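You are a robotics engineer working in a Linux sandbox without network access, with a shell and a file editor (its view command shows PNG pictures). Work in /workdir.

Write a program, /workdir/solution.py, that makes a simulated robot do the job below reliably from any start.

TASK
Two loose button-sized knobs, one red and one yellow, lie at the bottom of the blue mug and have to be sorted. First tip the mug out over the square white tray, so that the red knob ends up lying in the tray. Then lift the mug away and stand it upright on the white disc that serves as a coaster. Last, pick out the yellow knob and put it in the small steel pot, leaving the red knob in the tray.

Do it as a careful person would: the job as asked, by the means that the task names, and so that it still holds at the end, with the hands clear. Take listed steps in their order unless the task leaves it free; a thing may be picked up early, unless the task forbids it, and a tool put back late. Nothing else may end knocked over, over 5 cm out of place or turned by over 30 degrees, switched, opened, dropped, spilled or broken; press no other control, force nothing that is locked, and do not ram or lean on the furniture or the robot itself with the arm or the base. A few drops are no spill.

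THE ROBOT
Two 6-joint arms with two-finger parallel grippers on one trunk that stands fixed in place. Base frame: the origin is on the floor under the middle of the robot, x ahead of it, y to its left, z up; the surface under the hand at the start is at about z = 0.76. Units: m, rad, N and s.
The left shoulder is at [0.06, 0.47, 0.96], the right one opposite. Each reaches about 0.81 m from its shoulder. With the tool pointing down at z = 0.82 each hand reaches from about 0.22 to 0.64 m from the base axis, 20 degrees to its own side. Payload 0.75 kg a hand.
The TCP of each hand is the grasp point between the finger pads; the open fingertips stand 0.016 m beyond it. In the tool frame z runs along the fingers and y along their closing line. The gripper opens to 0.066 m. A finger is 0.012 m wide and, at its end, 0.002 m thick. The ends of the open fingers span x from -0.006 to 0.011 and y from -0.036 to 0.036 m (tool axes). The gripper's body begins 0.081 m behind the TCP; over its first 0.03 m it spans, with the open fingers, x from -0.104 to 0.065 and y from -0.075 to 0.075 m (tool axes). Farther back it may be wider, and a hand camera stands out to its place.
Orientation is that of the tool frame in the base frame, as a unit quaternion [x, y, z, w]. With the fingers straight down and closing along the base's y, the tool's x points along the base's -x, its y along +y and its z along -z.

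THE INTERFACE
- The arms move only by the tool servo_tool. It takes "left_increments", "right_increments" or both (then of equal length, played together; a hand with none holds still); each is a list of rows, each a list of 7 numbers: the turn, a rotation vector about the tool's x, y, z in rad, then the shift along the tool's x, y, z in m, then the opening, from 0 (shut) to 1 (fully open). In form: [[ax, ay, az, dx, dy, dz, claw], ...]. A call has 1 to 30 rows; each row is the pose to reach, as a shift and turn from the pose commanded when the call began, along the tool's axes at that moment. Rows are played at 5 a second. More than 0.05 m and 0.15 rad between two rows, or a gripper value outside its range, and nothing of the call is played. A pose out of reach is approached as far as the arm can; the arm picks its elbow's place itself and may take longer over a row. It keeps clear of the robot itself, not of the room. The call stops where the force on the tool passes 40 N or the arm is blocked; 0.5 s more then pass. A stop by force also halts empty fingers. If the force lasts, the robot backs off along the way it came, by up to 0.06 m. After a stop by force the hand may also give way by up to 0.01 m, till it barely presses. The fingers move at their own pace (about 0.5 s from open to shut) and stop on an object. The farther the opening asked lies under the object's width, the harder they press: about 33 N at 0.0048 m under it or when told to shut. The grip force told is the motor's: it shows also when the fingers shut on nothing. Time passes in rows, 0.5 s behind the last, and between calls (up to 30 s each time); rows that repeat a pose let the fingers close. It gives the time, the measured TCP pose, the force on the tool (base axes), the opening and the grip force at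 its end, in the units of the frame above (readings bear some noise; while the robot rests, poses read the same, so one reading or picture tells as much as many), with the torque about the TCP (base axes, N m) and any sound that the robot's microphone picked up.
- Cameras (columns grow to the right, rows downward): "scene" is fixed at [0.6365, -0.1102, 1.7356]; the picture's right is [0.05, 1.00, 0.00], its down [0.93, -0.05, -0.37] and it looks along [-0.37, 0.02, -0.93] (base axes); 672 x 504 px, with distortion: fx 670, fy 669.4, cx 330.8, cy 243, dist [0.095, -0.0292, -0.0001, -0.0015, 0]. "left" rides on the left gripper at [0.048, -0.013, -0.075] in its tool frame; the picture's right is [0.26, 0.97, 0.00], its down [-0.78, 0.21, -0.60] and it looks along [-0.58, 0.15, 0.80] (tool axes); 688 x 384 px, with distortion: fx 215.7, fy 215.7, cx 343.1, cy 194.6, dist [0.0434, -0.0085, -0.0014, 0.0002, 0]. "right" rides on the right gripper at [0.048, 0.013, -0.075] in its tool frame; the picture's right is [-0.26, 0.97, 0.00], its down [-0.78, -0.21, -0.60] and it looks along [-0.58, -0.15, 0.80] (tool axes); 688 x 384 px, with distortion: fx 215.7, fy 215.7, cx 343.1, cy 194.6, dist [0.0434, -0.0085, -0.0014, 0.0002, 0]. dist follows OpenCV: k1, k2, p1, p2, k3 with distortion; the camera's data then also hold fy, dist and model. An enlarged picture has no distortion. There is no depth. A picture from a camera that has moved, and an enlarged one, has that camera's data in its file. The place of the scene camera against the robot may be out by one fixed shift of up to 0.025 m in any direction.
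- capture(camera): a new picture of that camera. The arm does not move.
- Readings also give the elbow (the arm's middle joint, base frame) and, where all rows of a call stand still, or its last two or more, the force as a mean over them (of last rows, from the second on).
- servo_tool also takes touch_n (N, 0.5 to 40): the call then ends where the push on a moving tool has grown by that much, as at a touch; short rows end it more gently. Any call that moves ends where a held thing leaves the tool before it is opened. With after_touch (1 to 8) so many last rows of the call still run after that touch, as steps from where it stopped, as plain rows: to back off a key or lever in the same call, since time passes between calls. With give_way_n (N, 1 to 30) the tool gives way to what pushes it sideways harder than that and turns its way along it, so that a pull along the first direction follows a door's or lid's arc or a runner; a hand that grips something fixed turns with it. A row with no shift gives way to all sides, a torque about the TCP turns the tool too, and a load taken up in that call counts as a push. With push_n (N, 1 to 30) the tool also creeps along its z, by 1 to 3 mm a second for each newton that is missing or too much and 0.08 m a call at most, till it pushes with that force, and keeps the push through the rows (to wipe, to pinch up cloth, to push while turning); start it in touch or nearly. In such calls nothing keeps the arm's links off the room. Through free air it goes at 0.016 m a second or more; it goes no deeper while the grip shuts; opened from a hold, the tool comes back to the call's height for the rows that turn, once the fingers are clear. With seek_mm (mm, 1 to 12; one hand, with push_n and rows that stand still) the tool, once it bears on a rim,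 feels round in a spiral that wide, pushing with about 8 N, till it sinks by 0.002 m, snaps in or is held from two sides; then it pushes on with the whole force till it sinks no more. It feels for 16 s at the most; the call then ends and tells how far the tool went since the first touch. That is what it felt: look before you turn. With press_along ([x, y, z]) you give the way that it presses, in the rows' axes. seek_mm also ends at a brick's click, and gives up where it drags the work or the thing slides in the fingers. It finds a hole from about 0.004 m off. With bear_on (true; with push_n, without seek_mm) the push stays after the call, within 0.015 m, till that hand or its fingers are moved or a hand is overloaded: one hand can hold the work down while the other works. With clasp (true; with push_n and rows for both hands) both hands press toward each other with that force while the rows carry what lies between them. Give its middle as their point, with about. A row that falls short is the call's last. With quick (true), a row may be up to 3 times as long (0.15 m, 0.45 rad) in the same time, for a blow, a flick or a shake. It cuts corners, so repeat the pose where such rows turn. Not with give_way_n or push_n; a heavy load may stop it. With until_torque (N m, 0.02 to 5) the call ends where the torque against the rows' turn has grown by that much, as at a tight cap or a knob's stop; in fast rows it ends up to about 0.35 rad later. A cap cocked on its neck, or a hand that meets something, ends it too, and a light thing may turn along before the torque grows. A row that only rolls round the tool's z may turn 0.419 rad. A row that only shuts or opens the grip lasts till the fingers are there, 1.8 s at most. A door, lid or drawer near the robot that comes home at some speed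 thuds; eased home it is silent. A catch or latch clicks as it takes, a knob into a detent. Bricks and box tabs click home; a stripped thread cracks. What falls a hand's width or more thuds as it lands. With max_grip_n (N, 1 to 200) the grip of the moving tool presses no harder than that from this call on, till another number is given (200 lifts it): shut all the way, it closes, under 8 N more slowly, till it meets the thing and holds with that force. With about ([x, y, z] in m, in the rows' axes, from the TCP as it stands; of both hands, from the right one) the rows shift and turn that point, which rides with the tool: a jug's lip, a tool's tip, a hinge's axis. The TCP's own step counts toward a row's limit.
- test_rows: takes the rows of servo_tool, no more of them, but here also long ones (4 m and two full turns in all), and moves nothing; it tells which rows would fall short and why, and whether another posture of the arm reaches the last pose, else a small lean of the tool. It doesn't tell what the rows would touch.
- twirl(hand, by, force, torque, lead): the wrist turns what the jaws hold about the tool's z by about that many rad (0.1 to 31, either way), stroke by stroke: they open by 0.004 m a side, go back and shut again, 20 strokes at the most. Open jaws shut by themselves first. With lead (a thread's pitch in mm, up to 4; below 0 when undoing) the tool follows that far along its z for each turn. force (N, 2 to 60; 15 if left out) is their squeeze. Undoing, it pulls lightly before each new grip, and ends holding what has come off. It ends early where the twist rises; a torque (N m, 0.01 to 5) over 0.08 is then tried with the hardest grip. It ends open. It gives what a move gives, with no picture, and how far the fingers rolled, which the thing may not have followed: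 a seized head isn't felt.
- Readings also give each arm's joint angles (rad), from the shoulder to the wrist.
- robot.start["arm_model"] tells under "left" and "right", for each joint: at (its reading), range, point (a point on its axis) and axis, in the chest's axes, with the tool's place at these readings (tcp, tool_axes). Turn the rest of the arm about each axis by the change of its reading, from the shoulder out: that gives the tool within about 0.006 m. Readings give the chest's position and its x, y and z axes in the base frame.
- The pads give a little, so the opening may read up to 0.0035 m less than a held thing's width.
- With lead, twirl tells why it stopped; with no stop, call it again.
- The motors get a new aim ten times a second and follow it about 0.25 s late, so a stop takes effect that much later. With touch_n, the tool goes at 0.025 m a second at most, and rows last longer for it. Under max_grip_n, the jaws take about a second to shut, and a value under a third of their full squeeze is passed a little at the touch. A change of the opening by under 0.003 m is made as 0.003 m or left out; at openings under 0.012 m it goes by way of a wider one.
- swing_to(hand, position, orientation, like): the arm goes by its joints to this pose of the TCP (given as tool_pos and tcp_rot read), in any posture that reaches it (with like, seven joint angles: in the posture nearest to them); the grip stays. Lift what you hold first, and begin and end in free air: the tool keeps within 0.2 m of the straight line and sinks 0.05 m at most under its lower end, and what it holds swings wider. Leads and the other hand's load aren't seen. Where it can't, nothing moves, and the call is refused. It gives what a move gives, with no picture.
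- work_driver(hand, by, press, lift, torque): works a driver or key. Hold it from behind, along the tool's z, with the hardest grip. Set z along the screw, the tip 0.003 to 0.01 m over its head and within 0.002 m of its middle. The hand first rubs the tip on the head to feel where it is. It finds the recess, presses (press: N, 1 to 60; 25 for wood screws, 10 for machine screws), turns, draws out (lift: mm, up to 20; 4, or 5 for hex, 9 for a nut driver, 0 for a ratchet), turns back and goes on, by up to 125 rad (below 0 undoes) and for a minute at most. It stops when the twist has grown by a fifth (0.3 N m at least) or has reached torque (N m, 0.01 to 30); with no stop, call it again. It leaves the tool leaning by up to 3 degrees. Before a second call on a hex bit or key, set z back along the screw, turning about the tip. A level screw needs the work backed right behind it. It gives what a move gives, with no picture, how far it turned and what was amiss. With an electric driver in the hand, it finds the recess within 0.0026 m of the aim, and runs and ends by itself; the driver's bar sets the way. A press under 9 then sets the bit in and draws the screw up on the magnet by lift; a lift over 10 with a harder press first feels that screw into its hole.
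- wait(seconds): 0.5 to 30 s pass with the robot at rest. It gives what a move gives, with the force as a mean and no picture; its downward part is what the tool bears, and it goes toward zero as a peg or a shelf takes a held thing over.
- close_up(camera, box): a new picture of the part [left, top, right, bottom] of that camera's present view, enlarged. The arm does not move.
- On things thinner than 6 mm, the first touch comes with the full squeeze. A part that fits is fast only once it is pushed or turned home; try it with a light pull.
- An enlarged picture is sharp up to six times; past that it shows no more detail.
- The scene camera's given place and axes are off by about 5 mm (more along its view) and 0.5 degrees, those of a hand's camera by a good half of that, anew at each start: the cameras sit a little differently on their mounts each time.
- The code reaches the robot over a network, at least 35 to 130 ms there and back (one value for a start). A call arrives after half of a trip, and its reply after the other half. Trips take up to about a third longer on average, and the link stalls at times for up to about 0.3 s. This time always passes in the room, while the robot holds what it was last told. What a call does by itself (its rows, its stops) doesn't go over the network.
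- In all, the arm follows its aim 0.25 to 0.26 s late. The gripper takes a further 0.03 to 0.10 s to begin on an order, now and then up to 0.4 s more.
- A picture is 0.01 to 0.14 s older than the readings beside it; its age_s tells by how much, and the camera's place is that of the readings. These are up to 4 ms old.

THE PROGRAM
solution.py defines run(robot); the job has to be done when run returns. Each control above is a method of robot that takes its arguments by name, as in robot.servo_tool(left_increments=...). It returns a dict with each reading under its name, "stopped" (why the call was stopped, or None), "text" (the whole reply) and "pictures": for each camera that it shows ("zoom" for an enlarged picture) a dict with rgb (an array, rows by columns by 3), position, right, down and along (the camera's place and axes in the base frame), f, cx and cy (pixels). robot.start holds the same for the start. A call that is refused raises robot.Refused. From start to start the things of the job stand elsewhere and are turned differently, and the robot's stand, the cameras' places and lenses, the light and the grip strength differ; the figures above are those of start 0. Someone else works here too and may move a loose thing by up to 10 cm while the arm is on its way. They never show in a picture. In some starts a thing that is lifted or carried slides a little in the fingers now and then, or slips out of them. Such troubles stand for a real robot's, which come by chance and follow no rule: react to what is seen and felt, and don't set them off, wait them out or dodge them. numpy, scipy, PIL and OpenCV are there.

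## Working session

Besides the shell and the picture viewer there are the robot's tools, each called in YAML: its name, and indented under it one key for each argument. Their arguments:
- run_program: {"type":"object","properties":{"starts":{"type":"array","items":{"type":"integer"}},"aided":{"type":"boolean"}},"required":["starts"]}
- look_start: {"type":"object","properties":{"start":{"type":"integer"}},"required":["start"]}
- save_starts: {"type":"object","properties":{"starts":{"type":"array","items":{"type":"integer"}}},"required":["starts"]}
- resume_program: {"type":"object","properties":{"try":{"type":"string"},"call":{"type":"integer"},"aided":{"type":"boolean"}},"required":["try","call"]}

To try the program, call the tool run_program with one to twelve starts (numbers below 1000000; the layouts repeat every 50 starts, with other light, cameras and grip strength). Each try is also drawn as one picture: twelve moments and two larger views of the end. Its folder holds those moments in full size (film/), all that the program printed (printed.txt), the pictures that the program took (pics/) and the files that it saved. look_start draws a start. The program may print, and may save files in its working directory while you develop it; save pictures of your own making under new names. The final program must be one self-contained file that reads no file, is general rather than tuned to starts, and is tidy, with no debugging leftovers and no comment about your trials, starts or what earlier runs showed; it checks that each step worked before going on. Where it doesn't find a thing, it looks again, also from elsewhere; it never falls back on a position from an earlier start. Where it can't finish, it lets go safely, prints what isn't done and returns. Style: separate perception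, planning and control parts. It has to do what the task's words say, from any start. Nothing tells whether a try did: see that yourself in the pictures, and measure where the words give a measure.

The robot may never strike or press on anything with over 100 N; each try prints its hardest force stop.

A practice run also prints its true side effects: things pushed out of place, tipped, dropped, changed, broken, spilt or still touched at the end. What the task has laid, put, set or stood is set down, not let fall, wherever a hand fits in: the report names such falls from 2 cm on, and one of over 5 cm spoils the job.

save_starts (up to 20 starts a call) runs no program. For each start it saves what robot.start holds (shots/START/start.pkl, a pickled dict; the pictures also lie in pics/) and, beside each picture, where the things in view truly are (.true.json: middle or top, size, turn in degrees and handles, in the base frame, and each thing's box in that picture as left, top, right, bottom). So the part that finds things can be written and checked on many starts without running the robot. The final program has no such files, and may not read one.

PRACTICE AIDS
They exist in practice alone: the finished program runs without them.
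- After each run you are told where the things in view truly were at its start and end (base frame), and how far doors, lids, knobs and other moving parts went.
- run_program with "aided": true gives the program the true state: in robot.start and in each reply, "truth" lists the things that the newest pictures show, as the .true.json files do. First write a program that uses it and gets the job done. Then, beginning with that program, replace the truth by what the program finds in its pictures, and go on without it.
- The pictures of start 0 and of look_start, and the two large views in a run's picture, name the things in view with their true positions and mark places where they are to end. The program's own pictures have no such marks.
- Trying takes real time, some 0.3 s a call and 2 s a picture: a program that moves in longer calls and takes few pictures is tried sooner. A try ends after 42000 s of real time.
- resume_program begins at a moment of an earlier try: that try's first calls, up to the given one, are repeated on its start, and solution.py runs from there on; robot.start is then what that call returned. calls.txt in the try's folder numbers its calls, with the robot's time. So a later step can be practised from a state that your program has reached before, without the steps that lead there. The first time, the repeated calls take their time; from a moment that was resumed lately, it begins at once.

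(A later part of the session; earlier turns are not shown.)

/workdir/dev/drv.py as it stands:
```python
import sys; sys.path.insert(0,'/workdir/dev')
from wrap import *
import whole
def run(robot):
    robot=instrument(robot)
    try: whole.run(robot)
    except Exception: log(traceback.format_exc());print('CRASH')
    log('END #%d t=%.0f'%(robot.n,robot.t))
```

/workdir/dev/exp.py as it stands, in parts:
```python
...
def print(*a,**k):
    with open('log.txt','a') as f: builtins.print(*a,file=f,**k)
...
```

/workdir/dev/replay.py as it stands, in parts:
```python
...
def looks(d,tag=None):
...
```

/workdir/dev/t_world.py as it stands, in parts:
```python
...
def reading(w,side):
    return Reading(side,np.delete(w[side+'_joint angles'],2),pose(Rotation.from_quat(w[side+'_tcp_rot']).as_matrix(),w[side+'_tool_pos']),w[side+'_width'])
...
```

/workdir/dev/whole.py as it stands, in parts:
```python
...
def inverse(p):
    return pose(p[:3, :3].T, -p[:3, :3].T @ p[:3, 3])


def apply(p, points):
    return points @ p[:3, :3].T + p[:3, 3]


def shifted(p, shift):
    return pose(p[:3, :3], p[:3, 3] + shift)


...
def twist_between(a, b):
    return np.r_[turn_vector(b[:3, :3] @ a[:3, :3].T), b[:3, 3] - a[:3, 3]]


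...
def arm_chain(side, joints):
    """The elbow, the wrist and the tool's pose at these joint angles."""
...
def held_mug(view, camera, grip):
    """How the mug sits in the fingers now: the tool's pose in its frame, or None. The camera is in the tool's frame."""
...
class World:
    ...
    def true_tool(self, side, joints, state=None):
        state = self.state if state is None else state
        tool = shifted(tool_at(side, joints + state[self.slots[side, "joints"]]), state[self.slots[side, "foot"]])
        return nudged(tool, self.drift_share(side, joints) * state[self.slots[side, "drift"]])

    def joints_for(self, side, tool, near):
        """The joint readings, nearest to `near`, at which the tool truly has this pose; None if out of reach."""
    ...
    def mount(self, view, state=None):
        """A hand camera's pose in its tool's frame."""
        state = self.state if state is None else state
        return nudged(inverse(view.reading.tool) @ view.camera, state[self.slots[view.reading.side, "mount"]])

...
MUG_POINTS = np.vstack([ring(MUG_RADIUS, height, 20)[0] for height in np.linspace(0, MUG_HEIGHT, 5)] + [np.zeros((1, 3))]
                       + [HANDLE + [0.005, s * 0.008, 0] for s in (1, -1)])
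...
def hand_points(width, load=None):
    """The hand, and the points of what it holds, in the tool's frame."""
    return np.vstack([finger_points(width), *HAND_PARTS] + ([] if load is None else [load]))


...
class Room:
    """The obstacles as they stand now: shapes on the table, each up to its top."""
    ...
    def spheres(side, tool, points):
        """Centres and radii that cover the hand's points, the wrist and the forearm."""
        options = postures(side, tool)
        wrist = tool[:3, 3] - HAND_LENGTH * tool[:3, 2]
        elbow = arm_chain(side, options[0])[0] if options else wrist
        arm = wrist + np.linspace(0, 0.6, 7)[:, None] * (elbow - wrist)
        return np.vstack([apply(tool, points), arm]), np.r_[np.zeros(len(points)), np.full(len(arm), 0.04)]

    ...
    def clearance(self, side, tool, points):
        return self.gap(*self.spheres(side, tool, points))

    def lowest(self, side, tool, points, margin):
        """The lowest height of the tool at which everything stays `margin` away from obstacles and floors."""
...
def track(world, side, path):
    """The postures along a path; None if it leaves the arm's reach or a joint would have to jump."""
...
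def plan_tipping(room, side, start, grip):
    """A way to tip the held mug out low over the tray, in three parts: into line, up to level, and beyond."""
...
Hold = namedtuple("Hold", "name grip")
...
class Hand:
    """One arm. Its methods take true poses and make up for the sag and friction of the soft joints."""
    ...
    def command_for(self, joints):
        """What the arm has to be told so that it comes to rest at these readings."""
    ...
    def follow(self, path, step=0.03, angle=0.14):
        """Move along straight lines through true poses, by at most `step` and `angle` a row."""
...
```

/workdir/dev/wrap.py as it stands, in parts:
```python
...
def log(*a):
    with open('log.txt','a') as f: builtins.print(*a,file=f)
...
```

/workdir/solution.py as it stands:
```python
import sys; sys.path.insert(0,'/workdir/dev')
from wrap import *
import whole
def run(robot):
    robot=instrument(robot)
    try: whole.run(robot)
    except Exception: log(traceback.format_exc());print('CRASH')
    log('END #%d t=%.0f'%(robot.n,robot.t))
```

```bash
cd /workdir && cp dev/drv.py dev/drv_keep.py; cat > dev/lg.sh <<'EOF'
#!/bin/bash
# lg.sh RUN [from line pattern] [to pattern] [width]
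f=$(ls -d /workdir/runs/$1*|head -1)/log.txt
sed -n "/${2:-.}/,/${3:-^END}/p" $f | sed -E 's/ +/ /g; s/ q \[[^]]*\]//; s/\| tray.*pot [-0-9. ]+//; s/; the commanded pose is now.*//; s/0\.([0-9]{3})/.\1/g' | cut -c1-${4:-170}
EOF
grep -n -E '^(PRINT|END)|!!' runs/018_start0/log.txt runs/018_start1/log.txt runs/018_start6/log.txt | cut -c1-200; dev/lg.sh 018_start6 | head -120
```

```text
runs/018_start0/log.txt:73:   !! #60 t=106.4 stopped in row 18 (left hand): the force on the tool passed its limit at 40 N (the readings are from after the stop); the commanded pose is now the measure
runs/018_start0/log.txt:75:PRINT #60 t=106 Trying again: the left arm can't get there.
runs/018_start0/log.txt:174:END #151 t=238
runs/018_start1/log.txt:72:   !! #56 t=94.7 None ['heard: thud']
runs/018_start1/log.txt:160:END #125 t=196
runs/018_start6/log.txt:72:   !! #56 t=100.7 None ['heard: thud']
runs/018_start6/log.txt:212:PRINT #181 t=271 Trying again: the two knobs can't be made out.
runs/018_start6/log.txt:226:PRINT #190 t=271 Trying again: the two knobs can't be made out.
runs/018_start6/log.txt:240:PRINT #199 t=271 Trying again: the two knobs can't be made out.
runs/018_start6/log.txt:254:PRINT #208 t=271 Trying again: the two knobs can't be made out.
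runs/018_start6/log.txt:268:PRINT #217 t=271 Trying again: the two knobs can't be made out.
runs/018_start6/log.txt:282:PRINT #226 t=271 Trying again: the two knobs can't be made out.
runs/018_start6/log.txt:296:PRINT #235 t=271 Trying again: the two knobs can't be made out.
runs/018_start6/log.txt:310:PRINT #244 t=271 Trying again: the two knobs can't be made out.
runs/018_start6/log.txt:324:PRINT #253 t=271 Trying again: the two knobs can't be made out.
runs/018_start6/log.txt:338:PRINT #262 t=271 Trying again: the two knobs can't be made out.
runs/018_start6/log.txt:352:PRINT #271 t=271 Trying again: the two knobs can't be made out.
runs/018_start6/log.txt:366:PRINT #280 t=271 Trying again: the two knobs can't be made out.
runs/018_start6/log.txt:380:PRINT #289 t=271 Trying again: the two knobs can't be made out.
runs/018_start6/log.txt:394:PRINT #298 t=271 Trying again: the two knobs can't be made out.
runs/018_start6/log.txt:408:PRINT #307 t=271 Stopping: the two knobs can't be made out. Not done: put the yellow knob in the pot.
runs/018_start6/log.txt:411:END #307 t=271
> survey #0 t=0.0
 l follow #1 at [0.23 0.32 1.17] err [-2.4 4.3 3.4] 1.4° w 65.9
 r follow #2 at [ 0.23 -0.32 1.17] err [-3. -1.4 2.2] 0.8° w 65.9
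 look #3 scene ['tray', 'disc', 'mug', 'pot'] -> disc,handle,mug,pot,tray mug -1.7 13.8 -0.7° | mug .353 -.292 .807 t0 y55 | knob .337 -.316 .775 t0 y55 | knob .349 -.298
 look #4 right ['tray', 'disc', 'mug', 'pot'] -> handle,mug,pot,tray mug 2.1 0.1 -0.9° | mug .353 -.292 .807 t0 y55 | knob .337 -.316 .775 t0 y55 | knob .349 -.298 .775 t
 look #5 left ['disc'] -> disc,handle,mug,pot,tray mug 3.1 -1.1 -1.5° | mug .353 -.292 .807 t0 y55 | knob .337 -.316 .775 t0 y55 | knob .349 -.298 .775 t0 y55
 r follow #6 at [ 0.26 -0.2 1.12] err [-2.6 -1.1 6.6] 1.2° w 65.9
 look #7 right [] -> disc,handle,mug,tray mug 3.1 -1.4 -1.1° | mug .353 -.292 .807 t0 y55 | knob .337 -.316 .775 t0 y55 | knob .349 -.298 .775 t0 y55
 l follow #8 at [0.26 0.2 1.12] err [-2.4 2.8 9.4] 1.7° w 65.9
 look #9 left [] -> disc,handle,mug,pot,tray mug 3.6 -2.6 -1.5° | mug .353 -.292 .807 t0 y55 | knob .337 -.316 .775 t0 y55 | knob .349 -.298 .775 t0 y55
 look #10 scene [] -> disc,handle,mug,pot,tray mug 3.6 -3.0 -1.1° | mug .353 -.292 .807 t0 y55 | knob .337 -.316 .775 t0 y55 | knob .349 -.298 .775 t0 y55
> tip_mug #10 t=13.0
> hold_mug #10 t=13.0
> take_mug #10 t=13.0 right
> locate #10 t=13.0 right mug
 l follow #11 at [0.23 0.32 1.17] err [-3.3 4.2 3.7] 1.6° w 65.9
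 r follow #12 at [ .365 -0.3 1.018] err [-0.3 1. 8.5] 1.4° w 65.9
 look #13 right ['mug'] -> handle,mug,tray mug 4.5 -3.5 -0.8° | mug .353 -.292 .807 t0 y55 | knob .337 -.316 .775 t0 y55 | knob .349 -.298 .775 t0 y55
> close_in #13 t=19.1 right
 r follow #14 at [ .325 -.341 0.91 ] err [1.8 1.2 3.8] 1.0° w 34.0
 r settle x1 #15 at [ .325 -.341 0.91 ] err [ 0.8 -0.9 3.8] 0.6° w 34.0
 look #16 right [] -> handle,mug,tray mug 3.0 -1.1 -1.1° | mug .353 -.292 .807 t0 y55 | knob .337 -.316 .775 t0 y55 | knob .349 -.298 .775 t0 y55
 r follow #17 at [ .324 -.338 .885] err [ 3. -0.2 4.4] 0.8° w 34.0
 r settle x1 #18 at [ .324 -.338 .885] err [1.3 1.3 1.3] 0.6° w 34.0
 look #19 right [] -> handle,mug,tray mug 3.3 -0.8 -1.5° | mug .353 -.292 .807 t0 y55 | knob .337 -.316 .775 t0 y55 | knob .349 -.298 .775 t0 y55
 r follow #20 at [ .324 -.338 .885] err [-0.1 0.6 -0.4] 0.3° w 34.0
 r follow #21 at [ .324 -.338 .835] err [1. 1.9 1.8] 0.3° w 34.0
 grip .000 -> .0050
 r follow #23 at [ .324 -.338 .865] err [ 2.2 2.3 -0.4] 0.3° w 5.0
> confirm #23 t=33.1 tray
 look #24 scene ['tray'] -> disc,pot,tray | mug .357 -.289 .835 t1 y55 | knob .340 -.314 .803 t1 y55 | knob .352 -.296 .803 t1 y55
> stand_mug #24 t=33.1 right
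> check_hold #24 t=33.1 right
 held #25 depth 19.2 turn [ 2.2 -1.7 -0.8] | mug .357 -.289 .836 t1 y55 | knob .340 -.314 .803 t1 y55 | knob .352 -.296 .803 t1 y55
 r follow #26 at [ .313 -.068 .869] err [0.8 1.5 0.4] 0.6° w 5.0
> confirm #26 t=39.8 tray
 look #27 scene ['tray'] -> disc,pot,tray | mug .351 -.027 .841 t2 y47 | knob .346 -.032 .808 t2 y47
> check_hold #27 t=39.8 right
 held #28 depth 23.0 turn [-3. 5.2 1.6] | mug .351 -.027 .841 t2 y47 | knob .346 -.032 .808 t2 y47
 r follow #29 at [ .314 -.065 0.86 ] err [1.4 0.5 1.2] 0.9° w 5.0
 r follow #30 at [ .314 -.066 .845] err [1.2 2.9 1.4] 0.8° w 5.0
 r follow #31 at [ .315 -.067 .827] err [ 3.2 5.8 14. ] 1.6° w 5.0
> leave_mug #32 t=45.2 right
 grip .034 -> .0342
 r follow #34 at [ .315 -.058 .908] err [ 0.7 0.4 -0.6] 0.6° w 34.2
> take_mug #34 t=48.4 left
> locate #34 t=48.4 left mug
 r follow #35 at [ 0.23 -0.32 1.17] err [-0.2 0.5 -1.7] 0.3° w 65.9
 l follow #36 at [ .329 -.006 1.02 ] err [ 0.6 -0.3 13.4] 1.6° w 65.9
 look #37 left ['mug'] -> handle,mug,tray mug 3.6 -0.9 -0.5° | mug .357 -.024 .811 t0 y47 | knob .337 -.045 .779 t0 y47 | knob .352 -.030 .779 t0 y47
> close_in #37 t=58.2 left
 l follow #38 at [ .316 -.021 .913] err [ 2.2 -1. 11.8] 1.4° w 34.0
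 l settle x1 #39 at [ .316 -.021 .913] err [-0.4 -1.9 2.6] 0.5° w 34.0
 look #40 left [] -> disc,mug,tray mug 3.6 -1.1 -0.5° | mug .357 -.024 .811 t0 y47 | knob .337 -.045 .779 t0 y47 | knob .352 -.030 .779 t0 y47
 l follow #41 at [ .316 -.022 .888] err [-0.6 -1.5 4.6] 0.6° w 34.0
 l settle x1 #42 at [ .316 -.022 .888] err [ 0.4 -0.3 -0.7] 0.2° w 34.0
 look #43 left [] -> disc,mug,tray mug 3.8 -1.2 -0.5° | mug .357 -.024 .811 t0 y47 | knob .337 -.045 .779 t0 y47 | knob .352 -.030 .779 t0 y47
 l follow #44 at [ .316 -.022 .888] err [ 0.1 -0.2 -0.8] 0.2° w 34.0
 l follow #45 at [ .316 -.022 .838] err [-0. -1.4 2.9] 0.4° w 34.0
 l settle x1 #46 at [ .316 -.022 .838] err [-0.9 -0.5 -1.8] 0.2° w 34.0
 grip .000 -> .0045
 l follow #48 at [ .316 -.022 .868] err [ 0.9 -2.4 7.2] 1.0° w 4.5
> confirm #48 t=75.3 tray
 look #49 scene ['tray'] -> disc,pot,tray | mug .358 -.032 .852 t1 y41 | knob .337 -.051 .819 t1 y40 | knob .353 -.037 .819 t1 y41
> check_hold #49 t=75.3 left
 held #50 depth 26.3 turn [-1. -1.8 -6.4] | mug .358 -.032 .852 t1 y41 | knob .337 -.052 .820 t1 y40 | knob .353 -.037 .820 t1 y41
 l follow #52 at [ .316 -.028 .887] err [ 1.9 -3.1 8. ] 1.3° w 4.5
> confirm #52 t=88.1 tray
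 look #53 scene ['tray'] -> disc,pot,tray | mug .271 -.027 .870 t3 y-133 | knob .291 -.007 .837 t3 y-133 | knob .277 -.023 .838 t3 y-132
 l follow #54 at [ 0.43 -.103 .921] err [ 1.5 1.4 -6.8] 1.5° w 4.5
 l settle x1 #55 at [ 0.43 -.103 .921] err [-0.6 -1.4 -2.9] 0.4° w 4.5
 !! #56 t=100.7 None ['heard: thud']
 l follow #56 at [ .413 -.093 .913] err [ 0.4 -0.8 -4.9] 0.9° w 4.5
 l follow #57 at [ .403 -.087 .938] err [-0.6 -1.7 8.5] 1.0° w 4.5
 l follow #60 at [ .316 -.028 .902] err [ 0.6 -0.4 1.3] 0.7° w 4.5
> rest_mug #60 t=113.9
> hold_mug #60 t=113.9
> confirm #60 t=113.9 disc
 look #61 scene ['disc'] -> disc,pot,tray | mug .270 -.023 .878 t2 y-132 | knob .350 .035 .773 t97 y-106 | knob .311 .033 .773 t97 y-56
> stand_mug #61 t=113.9 left
> check_hold #61 t=113.9 left
 held #62 depth 23.9 turn [ 0. -1.1 1.3] | mug .270 -.023 .878 t2 y-132 | knob .350 .035 .773 t97 y-106 | knob .311 .033 .773 t97 y-56
 l follow #63 at [.453 .136 .862] err [ 0.1 -0.5 4.5] 0.5° w 4.5
> confirm #63 t=119.5 disc
 look #64 scene ['disc'] -> tray | mug .415 .163 .843 t3 y-165 | knob .350 .035 .773 t97 y-106 | knob .311 .033 .773 t97 y-56
 look #65 left ['disc'] -> | mug .415 .163 .843 t3 y-165 | knob .350 .035 .773 t97 y-106 | knob .311 .033 .773 t97 y-56
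> check_hold #65 t=119.5 left
 held #66 depth 23.6 turn [-0. -0.3 -0.1] | mug .415 .163 .843 t3 y-165 | knob .350 .035 .773 t97 y-106 | knob .311 .033 .773 t97 y-56
 l follow #67 at [.453 .136 .857] err [-0.8 -0.7 2.2] 0.2° w 4.5
 l follow #68 at [.453 .136 .842] err [-0.2 -0.5 1.3] 0.4° w 4.5
 l follow #69 at [.452 .135 .824] err [-0.2 -2.1 8.8] 0.7° w 4.8
> leave_mug #70 t=125.2 left
 grip .034 -> .0344
 l follow #72 at [.454 .136 .899] err [0.3 0.7 3.7] 0.4° w 34.4
> locate #72 t=128.3 left mug
 l follow #73 at [.455 .162 1.019] err [-0.5 1.8 1.7] 0.4° w 65.9
 look #74 left ['mug'] -> handle,mug,tray mug 2.6 -1.5 0.2° | mug .414 .158 .809 t0 y-165 | knob .350 .035 .773 t97 y-106 | knob .311 .033 .773 t97 y-56
> confirm #74 t=133.3 disc
 look #75 left ['disc'] -> handle,mug,tray mug 2.4 -1.4 0.2° | mug .414 .158 .809 t0 y-165 | knob .350 .035 .773 t97 y-106 | knob .311 .033 .773 t97 y-56
 look #76 scene ['disc'] -> tray mug 2.4 -1.4 0.2° | mug .414 .158 .809 t0 y-165 | knob .350 .035 .773 t97 y-106 | knob .311 .033 .773 t97 y-56
> sort_knobs #76 t=133.3
> count_knobs #76 t=133.3
 l follow #77 at [0.23 0.32 1.17] err [-1. 4.5 -1.7] 0.6° w 65.9
> confirm #77 t=138.8 tray
 look #78 scene ['tray'] -> disc,handle,mug,pot,tray mug 2.0 -1.9 0.3° | mug .414 .158 .809 t0 y-165 | knob .350 .035 .773 t97 y-106 | knob .311 .033 .773 t97 y-56
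 look #79 right [] -> tray mug 1.9 -2.2 0.3° | mug .414 .158 .809 t0 y-165 | knob .350 .035 .773 t97 y-106 | knob .311 .033 .773 t97 y-56
 knobs #80 right -> [.312 .031 .772] t96 y35 [.351 .033 .772] t96 y-103 | knob .350 .035 .773 t97 y-106 | knob .311 .033 .773 t97 y-56
 look #81 left [] -> disc,handle,mug,pot,tray mug 1.7 -3.3 0.6° | mug .414 .158 .809 t0 y-165 | knob .350 .035 .773 t97 y-106 | knob .311 .033 .773 t97 y-56
 knobs #82 left -> [.312 .032 .772] t96 y11 | knob .350 .035 .773 t97 y-106 | knob .311 .033 .773 t97 y-56
 look #83 scene [] -> disc,handle,mug,pot,tray mug 1.7 -2.5 0.6° | mug .414 .158 .809 t0 y-165 | knob .350 .035 .773 t97 y-106 | knob .311 .033 .773 t97 y-56
 knobs #84 scene -> [.354 .033 .772] t96 y-13 [.315 .031 .772] t96 y33 | knob .350 .035 .773 t97 y-106 | knob .311 .033 .773 t97 y-56
> pot_knob #84 t=138.8
> take_knob #84 t=138.8 left
> hover #84 t=138.8 left
 l follow #85 at [.302 .031 .827] err [1.9 0.7 3.1] 0.4° w 34.0
 l settle x1 #86 at [.302 .031 .827] err [-0.3 1.6 -0.2] 0.4° w 34.0
 look #87 left [] -> tray mug 1.6 -2.6 0.6° | mug .414 .158 .809 t0 y-165 | knob .350 .035 .773 t97 y-106 | knob .311 .033 .773 t97 y-56
 knobs #88 left -> [.311 .031 .772] t96 y5 [0.35 .034 .772] t96 y-126 | knob .350 .035 .773 t97 y-106 | knob .311 .033 .773 t97 y-56
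 l follow #89 at [.299 .031 .827] err [ 0.7 1.5 -2. ] 0.4° w 34.0
 l settle x2 #91 at [.299 .031 .827] err [-0.3 -0.6 0.1] 0.2° w 34.0
```

View /workdir/runs/018_start6/film.png

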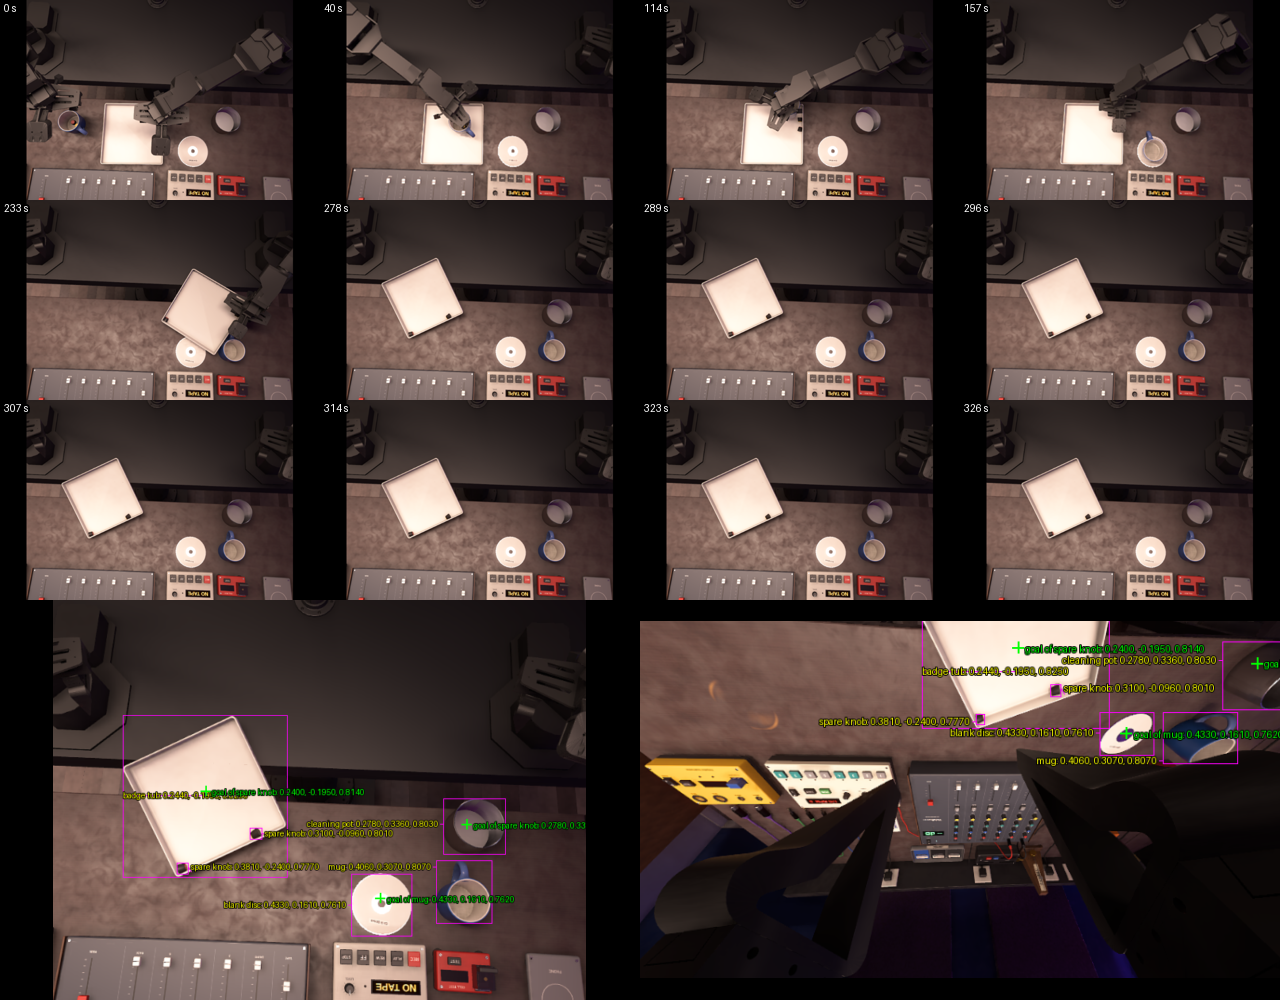

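```bash
cd /workdir && dev/lg.sh 018_start6 'knobs #88' 'PRINT' 200 | head -90; ls runs/018_start6/pics | sed -n '28,42p' | tr '\n' ' '
```

```text
 knobs #88 left -> [.311 .031 .772] t96 y5 [0.35 .034 .772] t96 y-126 | knob .350 .035 .773 t97 y-106 | knob .311 .033 .773 t97 y-56
 l follow #89 at [.299 .031 .827] err [ 0.7 1.5 -2. ] 0.4° w 34.0
 l settle x2 #91 at [.299 .031 .827] err [-0.3 -0.6 0.1] 0.2° w 34.0
 look #92 left [] -> tray mug 1.5 -2.6 0.6° | mug .414 .158 .809 t0 y-165 | knob .350 .035 .773 t97 y-106 | knob .311 .033 .773 t97 y-56
 knobs #93 left -> [.312 .031 .772] t96 y5 [.351 .034 .772] t96 y-125 | knob .350 .035 .773 t97 y-106 | knob .311 .033 .773 t97 y-56
 l follow #94 at [.303 .031 .812] err [-1.8 -0. 1.9] 0.3° w 34.0
 l settle x3 #97 at [.303 .031 .812] err [ 0.3 -0.7 0.9] 0.3° w 34.0
 l follow #98 at [0.31 .031 .783] err [-1.2 0.8 -0.4] 0.5° w 34.0
 grip .000 -> .0216
 l follow #100 at [.302 .031 .817] err [-1.3 3.7 -3.6] 1.0° w 21.7
> confirm #100 t=168.3 pot
 look #101 scene ['pot'] -> disc,handle,mug,pot mug 1.5 -2.5 0.4° | mug .414 .158 .809 t0 y-165 | knob .341 .015 .798 t90 y-107 | knob .303 .034 .804 t98 y-54
 l follow #102 at [.314 .289 .884] err [-3.1 -2.1 -1.8] 1.0° w 21.8
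 l settle x1 #103 at [.314 .289 .884] err [ 0.1 0.9 -0.6] 0.2° w 21.8
 look #104 left ['pot'] -> mug 9.1 -144.2 7.4° | mug .406 .302 .808 t0 y-172 | knob .411 .134 .791 t69 y-106 | knob .313 .289 .873 t110 y-50
 look #105 scene ['pot'] -> mug 9.1 -144.2 7.4° | mug .406 .302 .808 t0 y-172 | knob .411 .134 .791 t69 y-106 | knob .313 .289 .873 t110 y-50
 look #106 right ['pot'] -> mug 9.1 -144.2 7.4° | mug .406 .302 .808 t0 y-172 | knob .411 .134 .791 t69 y-106 | knob .314 .289 .873 t110 y-50
 l follow #107 at [.314 .289 .884] err [ 0.1 0.9 -0.3] 0.5° w 21.7
 look #108 left ['pot'] -> mug 9.0 -143.9 8.4° | mug .406 .302 .807 t0 y-173 | knob .411 .135 .789 t68 y-105 | knob .313 .290 .874 t110 y-50
 look #109 scene ['pot'] -> mug 9.0 -143.9 8.4° | mug .406 .302 .807 t0 y-173 | knob .411 .135 .789 t68 y-105 | knob .313 .289 .874 t110 y-50
 look #110 right ['pot'] -> mug 9.0 -143.9 8.4° | mug .406 .302 .807 t0 y-173 | knob .411 .136 .788 t68 y-105 | knob .313 .289 .874 t110 y-50
 l follow #111 at [.314 .289 .884] err [0.2 0.9 0.5] 0.2° w 21.8
 look #112 left ['pot'] -> mug 9.0 -144.9 8.4° | mug .406 .303 .808 t0 y-173 | knob .411 .136 .788 t68 y-105 | knob .313 .289 .874 t110 y-50
 look #113 scene ['pot'] -> mug 9.0 -144.9 8.4° | mug .406 .303 .807 t0 y-173 | knob .411 .136 .788 t68 y-105 | knob .313 .289 .874 t110 y-50
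 look #114 right ['pot'] -> mug 9.0 -144.9 8.4° | mug .406 .303 .807 t0 y-173 | knob .411 .137 .788 t68 y-105 | knob .313 .289 .874 t110 y-50
> lay_knob #114 t=178.9 left
 l follow #115 at [ .315 -.031 .825] err [ 1.7 1.8 -0.4] 1.2° w 21.6
> release_knob #115 t=184.8 left
 l follow #116 at [ .315 -.031 .825] err [ 2.1 1. -0.6] 1.1° w 21.6
 l settle x1 #117 at [ .315 -.031 .825] err [-0.3 1.1 0.2] 0.5° w 21.6
 l follow #118 at [ .315 -.031 .785] err [-0.3 0.6 2.4] 0.3° w 21.4
 l settle x1 #119 at [ .315 -.031 .785] err [-0.7 1.4 -0.4] 0.5° w 21.4
 grip .029 -> .0294
 l follow #121 at [ .315 -.031 .825] err [ 0.9 -1.8 3.3] 0.5° w 29.4
> count_knobs #121 t=192.4
 l follow #122 at [0.23 0.32 1.17] err [-0.1 2.3 0.3] 0.7° w 65.9
> confirm #122 t=198.4 tray
 look #123 scene ['tray'] -> disc,tray mug 8.0 -145.8 8.5° | mug .407 .304 .807 t0 y-173 | knob .413 -.272 .773 t97 y-101 | knob .311 -.030 .773 t97 y-67
 look #124 right [] -> tray mug 8.0 -145.9 8.5° | mug .407 .304 .807 t0 y-173 | knob .413 -.272 .773 t97 y-101 | knob .311 -.030 .773 t97 y-67
 knobs #125 right -> [ .413 -.272 .772] t96 y-86 [ .312 -.031 .772] t96 y42 | knob .413 -.272 .773 t97 y-101 | knob .311 -.030 .773 t97 y-67
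 look #126 left [] -> disc,tray mug 8.1 -146.0 8.5° | mug .407 .304 .807 t0 y-173 | knob .413 -.272 .773 t97 y-101 | knob .311 -.030 .773 t97 y-67
 knobs #127 left -> [ .417 -.273 .772] t96 y-300 [ .313 -0.03 .772] t96 y6 | knob .413 -.272 .773 t97 y-101 | knob .311 -.030 .773 t97 y-67
 look #128 scene [] -> disc,tray mug 8.1 -146.0 8.5° | mug .407 .304 .807 t0 y-173 | knob .413 -.272 .773 t97 y-101 | knob .311 -.030 .773 t97 y-67
 knobs #129 scene -> [ .413 -.273 .772] t96 y-15 [ .314 -.032 .772] t96 y34 | knob .413 -.272 .773 t97 y-101 | knob .311 -.030 .773 t97 y-67
> pot_knob #129 t=198.4
> take_knob #129 t=198.4 left
> hover #129 t=198.4 left
 l follow #130 at [ .302 -.029 .827] err [ 1.5 -1.1 1.1] 0.2° w 36.0
 l settle x1 #131 at [ .302 -.029 .827] err [-0.4 0.6 0.8] 0.1° w 36.0
 look #132 left [] -> tray mug 8.1 -146.0 8.5° | mug .407 .304 .807 t0 y-173 | knob .413 -.272 .773 t97 y-101 | knob .311 -.030 .773 t97 y-67
 knobs #133 left -> [ .313 -.031 .771] t0 y3 | knob .413 -.272 .773 t97 y-101 | knob .311 -.030 .773 t97 y-67
 l follow #134 at [ .304 -.029 .812] err [-0.6 1.2 -1.1] 0.4° w 33.0
 l settle x3 #137 at [ .304 -.029 .812] err [ 0.6 0.1 -0.5] 0.2° w 33.0
 l follow #138 at [ 0.31 -0.03 .783] err [ 0.7 -0.4 3.2] 0.3° w 33.0
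 l settle x2 #140 at [ 0.31 -0.03 .783] err [-0.5 2.6 -2.4] 0.5° w 33.2
 grip .000 -> .0214
 l follow #142 at [ .303 -.028 .817] err [-1.3 5. -6.3] 1.0° w 21.4
> confirm #142 t=225.5 pot
 look #143 scene ['pot'] -> disc,pot mug 8.0 -146.0 8.5° | mug .407 .304 .807 t0 y-173 | knob .402 -.268 .775 t89 y-107 | knob .304 -.025 .804 t98 y-69
 l follow #144 at [.297 .318 .884] err [-3. -0.7 -4.8] 0.9° w 21.6
 l settle x1 #145 at [.297 .318 .884] err [-0.8 1.1 -0.6] 0.4° w 21.6
 look #146 left ['pot'] -> mug 8.9 -146.7 12.5° | mug .406 .306 .807 t0 y-177 | knob .315 .057 .806 t73 y-144 | knob .296 .318 .876 t109 y-60
 look #147 scene ['pot'] -> mug 8.9 -146.7 12.5° | mug .406 .306 .807 t0 y-177 | knob .315 .057 .805 t73 y-145 | knob .296 .318 .876 t109 y-60
 look #148 right ['pot'] -> mug 8.9 -146.7 12.5° | mug .406 .306 .807 t0 y-177 | knob .316 .057 .806 t73 y-145 | knob .297 .318 .876 t109 y-60
 l follow #149 at [.297 .318 .884] err [0.4 1.7 0.4] 0.5° w 21.4
 look #150 left ['pot'] -> mug 8.9 -146.4 13.5° | mug .406 .306 .807 t0 y-178 | knob .317 .057 .806 t73 y-144 | knob .297 .318 .877 t109 y-60
 look #151 scene ['pot'] -> disc mug 8.9 -146.4 13.5° | mug .406 .306 .807 t0 y-178 | knob .318 .057 .806 t73 y-144 | knob .297 .318 .877 t109 y-60
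 look #152 right ['pot'] -> mug 8.9 -146.4 13.5° | mug .406 .306 .807 t0 y-178 | knob .318 .057 .807 t73 y-144 | knob .298 .318 .877 t109 y-60
 l follow #153 at [.297 .318 .884] err [1.3 1.5 1.2] 0.4° w 21.4
 look #154 left ['pot'] -> mug 8.9 -147.4 13.5° | mug .406 .307 .807 t0 y-178 | knob .320 .058 .806 t73 y-144 | knob .298 .318 .878 t109 y-60
 look #155 scene ['pot'] -> disc mug 8.9 -147.4 13.5° | mug .406 .307 .807 t0 y-178 | knob .320 .058 .806 t73 y-144 | knob .298 .318 .878 t109 y-60
 look #156 right ['pot'] -> mug 8.9 -147.4 13.5° | mug .406 .307 .807 t0 y-178 | knob .320 .058 .806 t73 y-144 | knob .298 .318 .878 t109 y-60
> lay_knob #156 t=240.8 left
 l follow #157 at [ .303 -.084 .826] err [9.2 3.6 4.2] 2.3° w 22.5
 l settle x3 #160 at [ .303 -.084 .826] err [ 0.4 1.6 -0.3] 0.6° w 23.0
> release_knob #160 t=251.9 left
 l follow #161 at [ .303 -.084 .826] err [-0.2 2.2 -1.6] 0.8° w 23.0
 l settle x5 #166 at [ .303 -.084 .826] err [-1.7 -0.6 -1.2] 0.2° w 22.8
 l follow #167 at [ .303 -.084 .786] err [-3.9 -7.6 21.4] 1.9° w 24.8
 l settle x2 #169 FAILED at [ .303 -.084 .786] err [-2.3 -7.4 16.2] 1.6° w 25.3
 grip .033 -> .0335
 l follow #171 at [ .303 -.084 .826] err [ 0.2 2.8 -3.3] 2.0° w 33.3
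> count_knobs #171 t=264.4
 l follow #172 at [0.23 0.32 1.17] err [ 0.3 2.2 -4.9] 1.6° w 65.9
> confirm #172 t=270.9 tray
 look #173 scene ['tray'] -> disc mug 8.9 -147.4 13.5° | mug .406 .307 .807 t0 y-178 | knob .381 -.240 .777 t90 y25 | knob .308 -.092 .801 t107 y-43
 look #174 right ['tray'] -> mug 8.9 -147.4 13.5° | mug .406 .307 .807 t0 y-178 | knob .381 -.240 .777 t90 y25 | knob .308 -.092 .801 t107 y-43
 look #175 left ['tray'] -> disc mug 8.9 -147.4 13.5° | mug .406 .307 .807 t0 y-178 | knob .381 -.240 .777 t90 y25 | knob .308 -.092 .801 t107 y-43
 look #176 right [] -> mug 8.9 -147.4 13.5° | mug .406 .307 .807 t0 y-178 | knob .381 -.240 .777 t90 y25 | knob .308 -.093 .801 t107 y-43
 knobs #177 right -> [ .384 -0.24 .772] t96 y-29 [ .319 -.079 .772] t96 y61 | knob .381 -.240 .777 t90 y25 | knob .308 -.093 .801 t107 y-43
029_right.png 032_scene.json 032_scene.png 033_right.json 033_right.png 044_left.json 044_left.png 048_left.json 048_left.png 051_left.json 051_left.png 058_scene.json 058_scene.png 059_left.json 059_left.png 
```

```bash
cd /workdir && dev/lg.sh 018_start0 'held #5' 'rest_mug' 200 | head -40
```

```text
 held #52 depth 26.5 turn [1.5 6.6 2.7] | mug .379 -.026 .846 t1 y30 | knob .355 -.040 .813 t1 y25 | knob .376 -.030 .813 t1 y17
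 l follow #54 at [ .307 -.038 .887] err [ 0.1 -3.8 9.3] 1.2° w 4.1
> confirm #54 t=86.8 tray
 look #55 scene ['tray'] -> disc,pot,tray | mug .275 .000 .869 t6 y170 | knob .300 -.007 .835 t6 y166 | knob .278 -.001 .836 t6 y157
 l follow #56 at [ .391 -.162 .885] err [ 0.8 -2.2 -0.8] 0.4° w 4.1
 l follow #57 at [ .385 -.143 0.93 ] err [ 0.4 -2.8 1.2] 0.6° w 4.1
 l follow #58 at [ .381 -.133 .954] err [-0.5 -2.7 -0.5] 0.6° w 4.1
 !! #60 t=106.4 stopped in row 18 (left hand): the force on the tool passed its limit at 40 N (the readings are from after the stop)
 l follow #60 FAILED at [ .307 -.038 .902] err [ 82.7 -127.8 -23.1] 88.2° w 4.1
PRINT #60 t=106 Trying again: the left arm can't get there.
> recover #60 t=106.4
> tip_mug #60 t=106.4
> hold_mug #60 t=106.4
> confirm #60 t=106.4 tray
 look #61 scene ['tray'] -> disc,pot,tray | mug .380 -.189 .834 t89 y-167 | knob .442 -.099 .772 t0 y-60 | knob .363 -.047 .773 t97 y-165
> check_hold #61 t=106.4 left
 held #62 depth 23.0 turn [-1.9 -8. 5.7] | mug .379 -.189 .835 t89 y-167 | knob .442 -.099 .772 t0 y-60 | knob .363 -.047 .773 t97 y-165
 l follow #64 at [.349 .029 .945] err [ 1.4 -0.5 16.2] 2.9° w 4.1
> confirm #64 t=117.2 tray
 look #65 scene ['tray'] -> disc,pot,tray | mug .331 .080 .932 t3 y155 | knob .442 -.099 .772 t0 y-60 | knob .363 -.047 .773 t97 y-165
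 l follow #66 at [ .368 -.162 0.88 ] err [ 5. -2.6 19.2] 2.3° w 4.1
 l settle x2 #68 at [ .368 -.162 0.88 ] err [0.3 0.1 0. ] 0.2° w 4.1
 l follow #69 at [ .364 -.143 .921] err [-0.4 0.6 5.5] 0.3° w 4.1
 l follow #70 at [ .363 -.132 .946] err [-1. 0.3 4. ] 0.7° w 4.1
 l follow #73 at [.349 .029 0.96 ] err [-2.7 2.1 6.7] 1.9° w 4.1
> rest_mug #73 t=145.0
```

```bash
cd /workdir && grep -E '#(5[4-9]|60|66|68|69|70|73) ' runs/018_start0/log.txt | grep -v look | sed -E 's/ +/ /g' | cut -c1-330; sed -n '58,62p' runs/018_start0/calls.txt | cut -c1-300; ls runs/018_start0/film; grep -E '#(52|54|56|57) ' runs/018_start6/log.txt runs/018_start1/log.txt -h | sed -E 's/ +/ /g' | cut -c1-200
```

```text
 l follow #54 at [ 0.307 -0.038 0.887] err [ 0.1 -3.8 9.3] 1.2° q [1.1 0.8 0.8 0. 1.5 1.4] w 4.1
> confirm #54 t=86.8 tray
 l follow #56 at [ 0.391 -0.162 0.885] err [ 0.8 -2.2 -0.8] 0.4° q [ 1. 1.1 1.2 2.6 0.9 -1.3] w 4.1
 l follow #57 at [ 0.385 -0.143 0.93 ] err [ 0.4 -2.8 1.2] 0.6° q [ 1. 1.1 1.2 2.7 1.1 -1.4] w 4.1
 l follow #58 at [ 0.381 -0.133 0.954] err [-0.5 -2.7 -0.5] 0.6° q [ 1. 1.1 1.2 2.7 1.3 -1.4] w 4.1
 !! #60 t=106.4 stopped in row 18 (left hand): the force on the tool passed its limit at 40 N (the readings are from after the stop); the commanded pose is now the measured one ['stopped in row 18 (left hand): the force on the tool passed its limit at 40 N (the readings are from after the stop); the commanded pose is now the mea
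 l follow #60 FAILED at [ 0.307 -0.038 0.902] err [ 82.7 -127.8 -23.1] 88.2° q [ 1. 1. 1.2 2.5 0.7 -1.2] w 4.1
PRINT #60 t=106 Trying again: the left arm can't get there.
> recover #60 t=106.4
> tip_mug #60 t=106.4
> hold_mug #60 t=106.4
> confirm #60 t=106.4 tray
 l follow #66 at [ 0.368 -0.162 0.88 ] err [ 5. -2.6 19.2] 2.3° q [ 1. 1. 1.2 2.6 0.9 -1.4] w 4.1
 l settle x2 #68 at [ 0.368 -0.162 0.88 ] err [0.3 0.1 0. ] 0.2° q [ 1. 1. 1.3 2.6 0.9 -1.4] w 4.1
 l follow #69 at [ 0.364 -0.143 0.921] err [-0.4 0.6 5.5] 0.3° q [ 1. 1. 1.3 2.7 1.2 -1.4] w 4.1
 l follow #70 at [ 0.363 -0.132 0.946] err [-1. 0.3 4. ] 0.7° q [ 1. 1. 1.3 2.7 1.3 -1.5] w 4.1
 l follow #73 at [0.349 0.029 0.96 ] err [-2.7 2.1 6.7] 1.9° q [ 1. 0.6 1. -0.1 1.5 1. ] w 4.1
> rest_mug #73 t=145.0
> hold_mug #73 t=145.0
> confirm #73 t=145.0 disc
58 100.6 s servo_tool
59 102.2 s wait
60 106.4 s servo_tool
61 106.5 s capture
62 106.7 s capture
00_0s.png
01_19s.png
02_33s.png
03_55s.png
04_76s.png
05_98s.png
06_114s.png
07_142s.png
08_167s.png
09_188s.png
10_214s.png
11_238s.png
 l follow #52 at [ 0.316 -0.028 0.887] err [ 1.9 -3.1 8. ] 1.3° q [ 1.1 0.8 0.9 -0. 1.4 -0.9] w 4.5
> confirm #52 t=88.1 tray
 l follow #54 at [ 0.43 -0.103 0.921] err [ 1.5 1.4 -6.8] 1.5° q [ 1.2 1. 1.3 -2.4 1. 1.1] w 4.5
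 !! #56 t=100.7 None ['heard: thud']
 l follow #56 at [ 0.413 -0.093 0.913] err [ 0.4 -0.8 -4.9] 0.9° q [ 1.2 1.1 1.3 -2.6 1.3 1.3] w 4.5
 l follow #57 at [ 0.403 -0.087 0.938] err [-0.6 -1.7 8.5] 1.0° q [ 1.2 1.1 1.3 -2.7 1.4 1.3] w 4.5
 l follow #52 at [0.372 0.019 0.893] err [0.8 0.5 5.9] 0.9° q [ 1. 0.8 0.9 -0. 1.5 -1.3] w 3.5
> confirm #52 t=82.1 tray
 l follow #54 at [ 0.403 -0.073 0.898] err [ 1.5 3.8 -3.5] 1.3° q [ 1.1 0.9 1.6 -2.6 1.1 1.2] w 3.5
 !! #56 t=94.7 None ['heard: thud']
 l follow #56 at [ 0.387 -0.06 0.913] err [ 1. -0.3 1.1] 0.6° q [ 1.2 0.9 1.6 -2.7 1.4 1.3] w 3.5
 l follow #57 at [ 0.379 -0.053 0.939] err [ 0.1 -1.9 -0.6] 0.6° q [ 1.2 0.9 1.6 -2.7 1.5 1.3] w 3.5
```

```bash
cd /workdir && python3 - <<'EOF'
import sys; sys.path.insert(0,'/workdir/dev')
from replay import *
ims=[]
for r in looks('runs/018_start0'):
    if r['n']==61: ims.append(cv2.resize(r['raw'][120:420,120:560],(880,600)));W=r['W']
    if r['n']==62:
        ims.append(cv2.copyMakeBorder(r['raw'],0,216,0,0,0));t=W.true_tool('left',r['v'].reading.joints);print(t,r['v'].reading.joints)
        room=Room(W);pts=hand_points(.004,apply(inverse(r['grip']),MUG_POINTS));c,rad=room.spheres('left',t,pts)
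        i=np.argmin(c[:,2]-rad);print('lowest',c[i],rad[i],pts[i] if i<len(pts) else 'arm',room.clearance('left',t,pts),t[2,3]-room.lowest('left',t,pts,0))
        print(arm_chain('left',r['v'].reading.joints)[:2])
cv2.imwrite('/tmp/m.png',np.hstack(ims)[...,::-1])
EOF
```

```text
[[-0.9725  0.0222  0.2318  0.3902]
 [-0.2316  0.0107 -0.9727 -0.1657]
 [-0.0241 -0.9997 -0.0052  0.8784]
 [ 0.      0.      0.      1.    ]] [ 1.009  1.026  1.216  2.539  0.74  -1.222]
lowest [ 0.3369 -0.1979  0.7991] 0.0 [0.0612 0.0778 0.0194] 0.010546974968809861 0.04921212825619081
(array([0.2132, 0.2265, 1.0642]), array([0.3384, 0.0277, 0.8776]))
```

View /tmp/m.png

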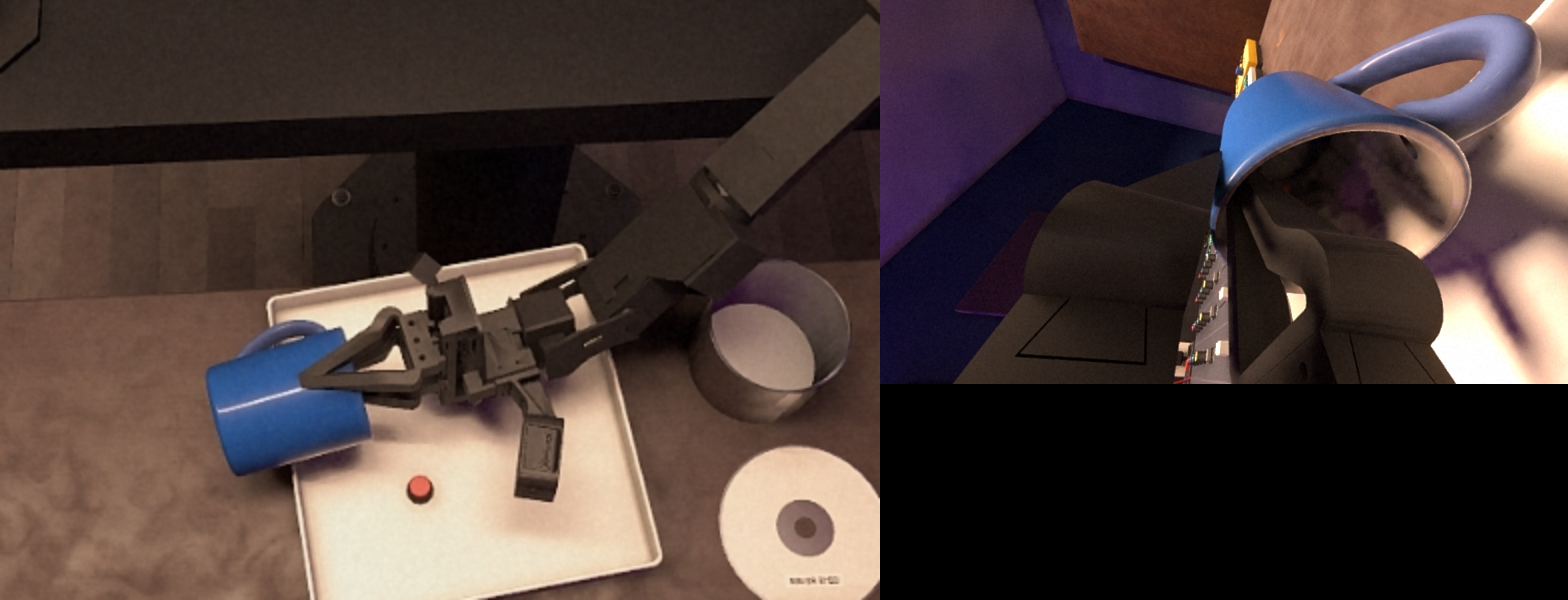

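```bash
cd /workdir && cat > dev/x_stop.py <<'EOF'
import sys; sys.path.insert(0,'/workdir/dev')
from wrap import *
from replay import looks
import whole
def run(robot):
    rs={r['n']:r for r in looks('/workdir/runs/018_start0') if r['n'] in(52,55)}
    r=rs[52];W=r['W'];grip=held_mug(r['v'],W.mount(r['v']),r['grip'])
    lin,tilting,beyond=plan_tipping(Room(W),'left',W.true_tool('left',r['v'].reading.joints),grip)
    h=Hand(robot,W,'left');h.hold=Hold('mug',grip);h.opening=0
    h.sense=np.array([1,-1,1,1,1,-1.]);h.aim=h.command_for(W.joints_for('left',beyond[-1],h.reading.joints))
    path=[shifted(tool, 0.015 * Z) for tool in (tilting + beyond)[::-1]]
    st=robot.servo_tool
    for i in range(0,24,2):
        ok=h.follow(path[i:i+2],step=.02,angle=.08);w=robot.wait(seconds=.5)
        log(i,ok,path[i+1][:3,3],(twist_between(path[i+1],h.tool)[3:]*1e3).round(1),h.reading.joints.round(2),w['left_force'],w['left_wrist_torque'],round(Room(W).clearance('left',h.tool,h.points)*1e3))
    log(np.diff(np.array(track(W,'left',path)),axis=0).round(2)[8:26])
EOF
cp dev/x_stop.py solution.py
```

```text
(no output)
```

resume_program:
  try: "018_start0"
  call: 59
  aided: true

```text
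start 0: the program ran to its end; ended at 134 s after 24 calls; force stops 0; side effects: tea mug tipped; tea mug is still touched; picture: runs/019_start0/film.png
truly, at the start (base frame, m): mug middle [0.455, -0.344, 0.807], turned 37.0 degrees; badge tub middle [0.402, -0.071, 0.775], turned -82.0 degrees; spare knob middle [0.432, -0.362, 0.775], turned 37.0 degrees; badge tub top [0.402, -0.071, 0.763], turned -82.0 degrees; blank disc middle [0.48, 0.17, 0.761], turned -90.0 degrees; spare knob middle [0.45, -0.348, 0.775], turned 37.0 degrees; cleaning pot middle [0.357, 0.151, 0.803], turned -101.0 degrees; mixer sixth channel fader middle [0.604, -0.285, 0.829], slid to 0.0 (shut 0.0, open 0.066); mixer fifth channel fader middle [0.604, -0.231, 0.829], slid to 0.0 (shut 0.0, open 0.066); mixer fourth channel fader middle [0.604, -0.177, 0.829], slid to 0.0 (shut 0.0, open 0.066); cassette recorder stop key middle [0.58, 0.093, 0.819], slid to -0.0 (shut 0.0, open 0.003); cassette recorder forward key middle [0.58, 0.124, 0.819], slid to -0.0 (shut 0.0, open 0.003); drum machine first step key middle [0.579, -0.496, 0.808], slid to -0.0 (shut 0.0, open 0.003); cassette recorder rewind key middle [0.58, 0.155, 0.819], slid to -0.0 (shut 0.0, open 0.003); mixer third channel fader middle [0.604, -0.123, 0.829], slid to 0.0 (shut 0.0, open 0.066); cassette recorder play key middle [0.58, 0.186, 0.819], slid to -0.0 (shut 0.0, open 0.003)
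truly, at the end (base frame, m): mug middle [0.353, -0.141, 0.825], turned 176.0 degrees; badge tub middle [0.402, -0.071, 0.775], turned -82.0 degrees; spare knob middle [0.442, -0.1, 0.772], turned -60.0 degrees; badge tub top [0.402, -0.071, 0.763], turned -82.0 degrees; blank disc middle [0.48, 0.17, 0.761], turned -90.0 degrees; spare knob middle [0.363, -0.048, 0.773], turned -165.0 degrees; cleaning pot middle [0.357, 0.151, 0.803], turned -101.0 degrees; mixer third channel fader middle [0.604, -0.123, 0.829], slid to 0.0 (shut 0.0, open 0.066); mixer fourth channel fader middle [0.604, -0.177, 0.829], slid to 0.0 (shut 0.0, open 0.066); mixer second channel fader middle [0.604, -0.069, 0.829], slid to 0.0 (shut 0.0, open 0.066); mixer fifth channel fader middle [0.604, -0.231, 0.829], slid to 0.0 (shut 0.0, open 0.066); mixer sixth channel fader middle [0.604, -0.285, 0.829], slid to 0.0 (shut 0.0, open 0.066); mixer first channel fader middle [0.637, -0.015, 0.829], slid to 0.033 (shut 0.0, open 0.066); cassette recorder stop key middle [0.58, 0.093, 0.819], slid to -0.0 (shut 0.0, open 0.003); mixer third channel mute switch middle [0.707, -0.123, 0.827], turned to -7.0 degrees (shut -7.0, open 7.0); mixer fourth channel mute switch middle [0.707, -0.177, 0.827], turned to -7.0 degrees (shut -7.0, open 7.0)
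truly, parts that move: mixer sixth channel fader slides from 0 (shut) to 66 (open) mm: 0 at the start, 0 to 0 on the way, 0 at the end; mixer fifth channel fader slides from 0 (shut) to 66 (open) mm: 0 at the start, 0 to 0 on the way, 0 at the end; mixer fourth channel fader slides from 0 (shut) to 66 (open) mm: 0 at the start, 0 to 0 on the way, 0 at the end; cassette recorder stop key slides from 0 (shut) to 3 (open) mm: -0 at the start, -0 to -0 on the way, -0 at the end; cassette recorder forward key slides from 0 (shut) to 3 (open) mm: -0 at the start, -0 to -0 on the way, -0 at the end; drum machine first step key slides from 0 (shut) to 3 (open) mm: -0 at the start, -0 to -0 on the way, -0 at the end; cassette recorder rewind key slides from 0 (shut) to 3 (open) mm: -0 at the start, -0 to -0 on the way, -0 at the end; mixer third channel fader slides from 0 (shut) to 66 (open) mm: 0 at the start, 0 to 0 on the way, 0 at the end
```

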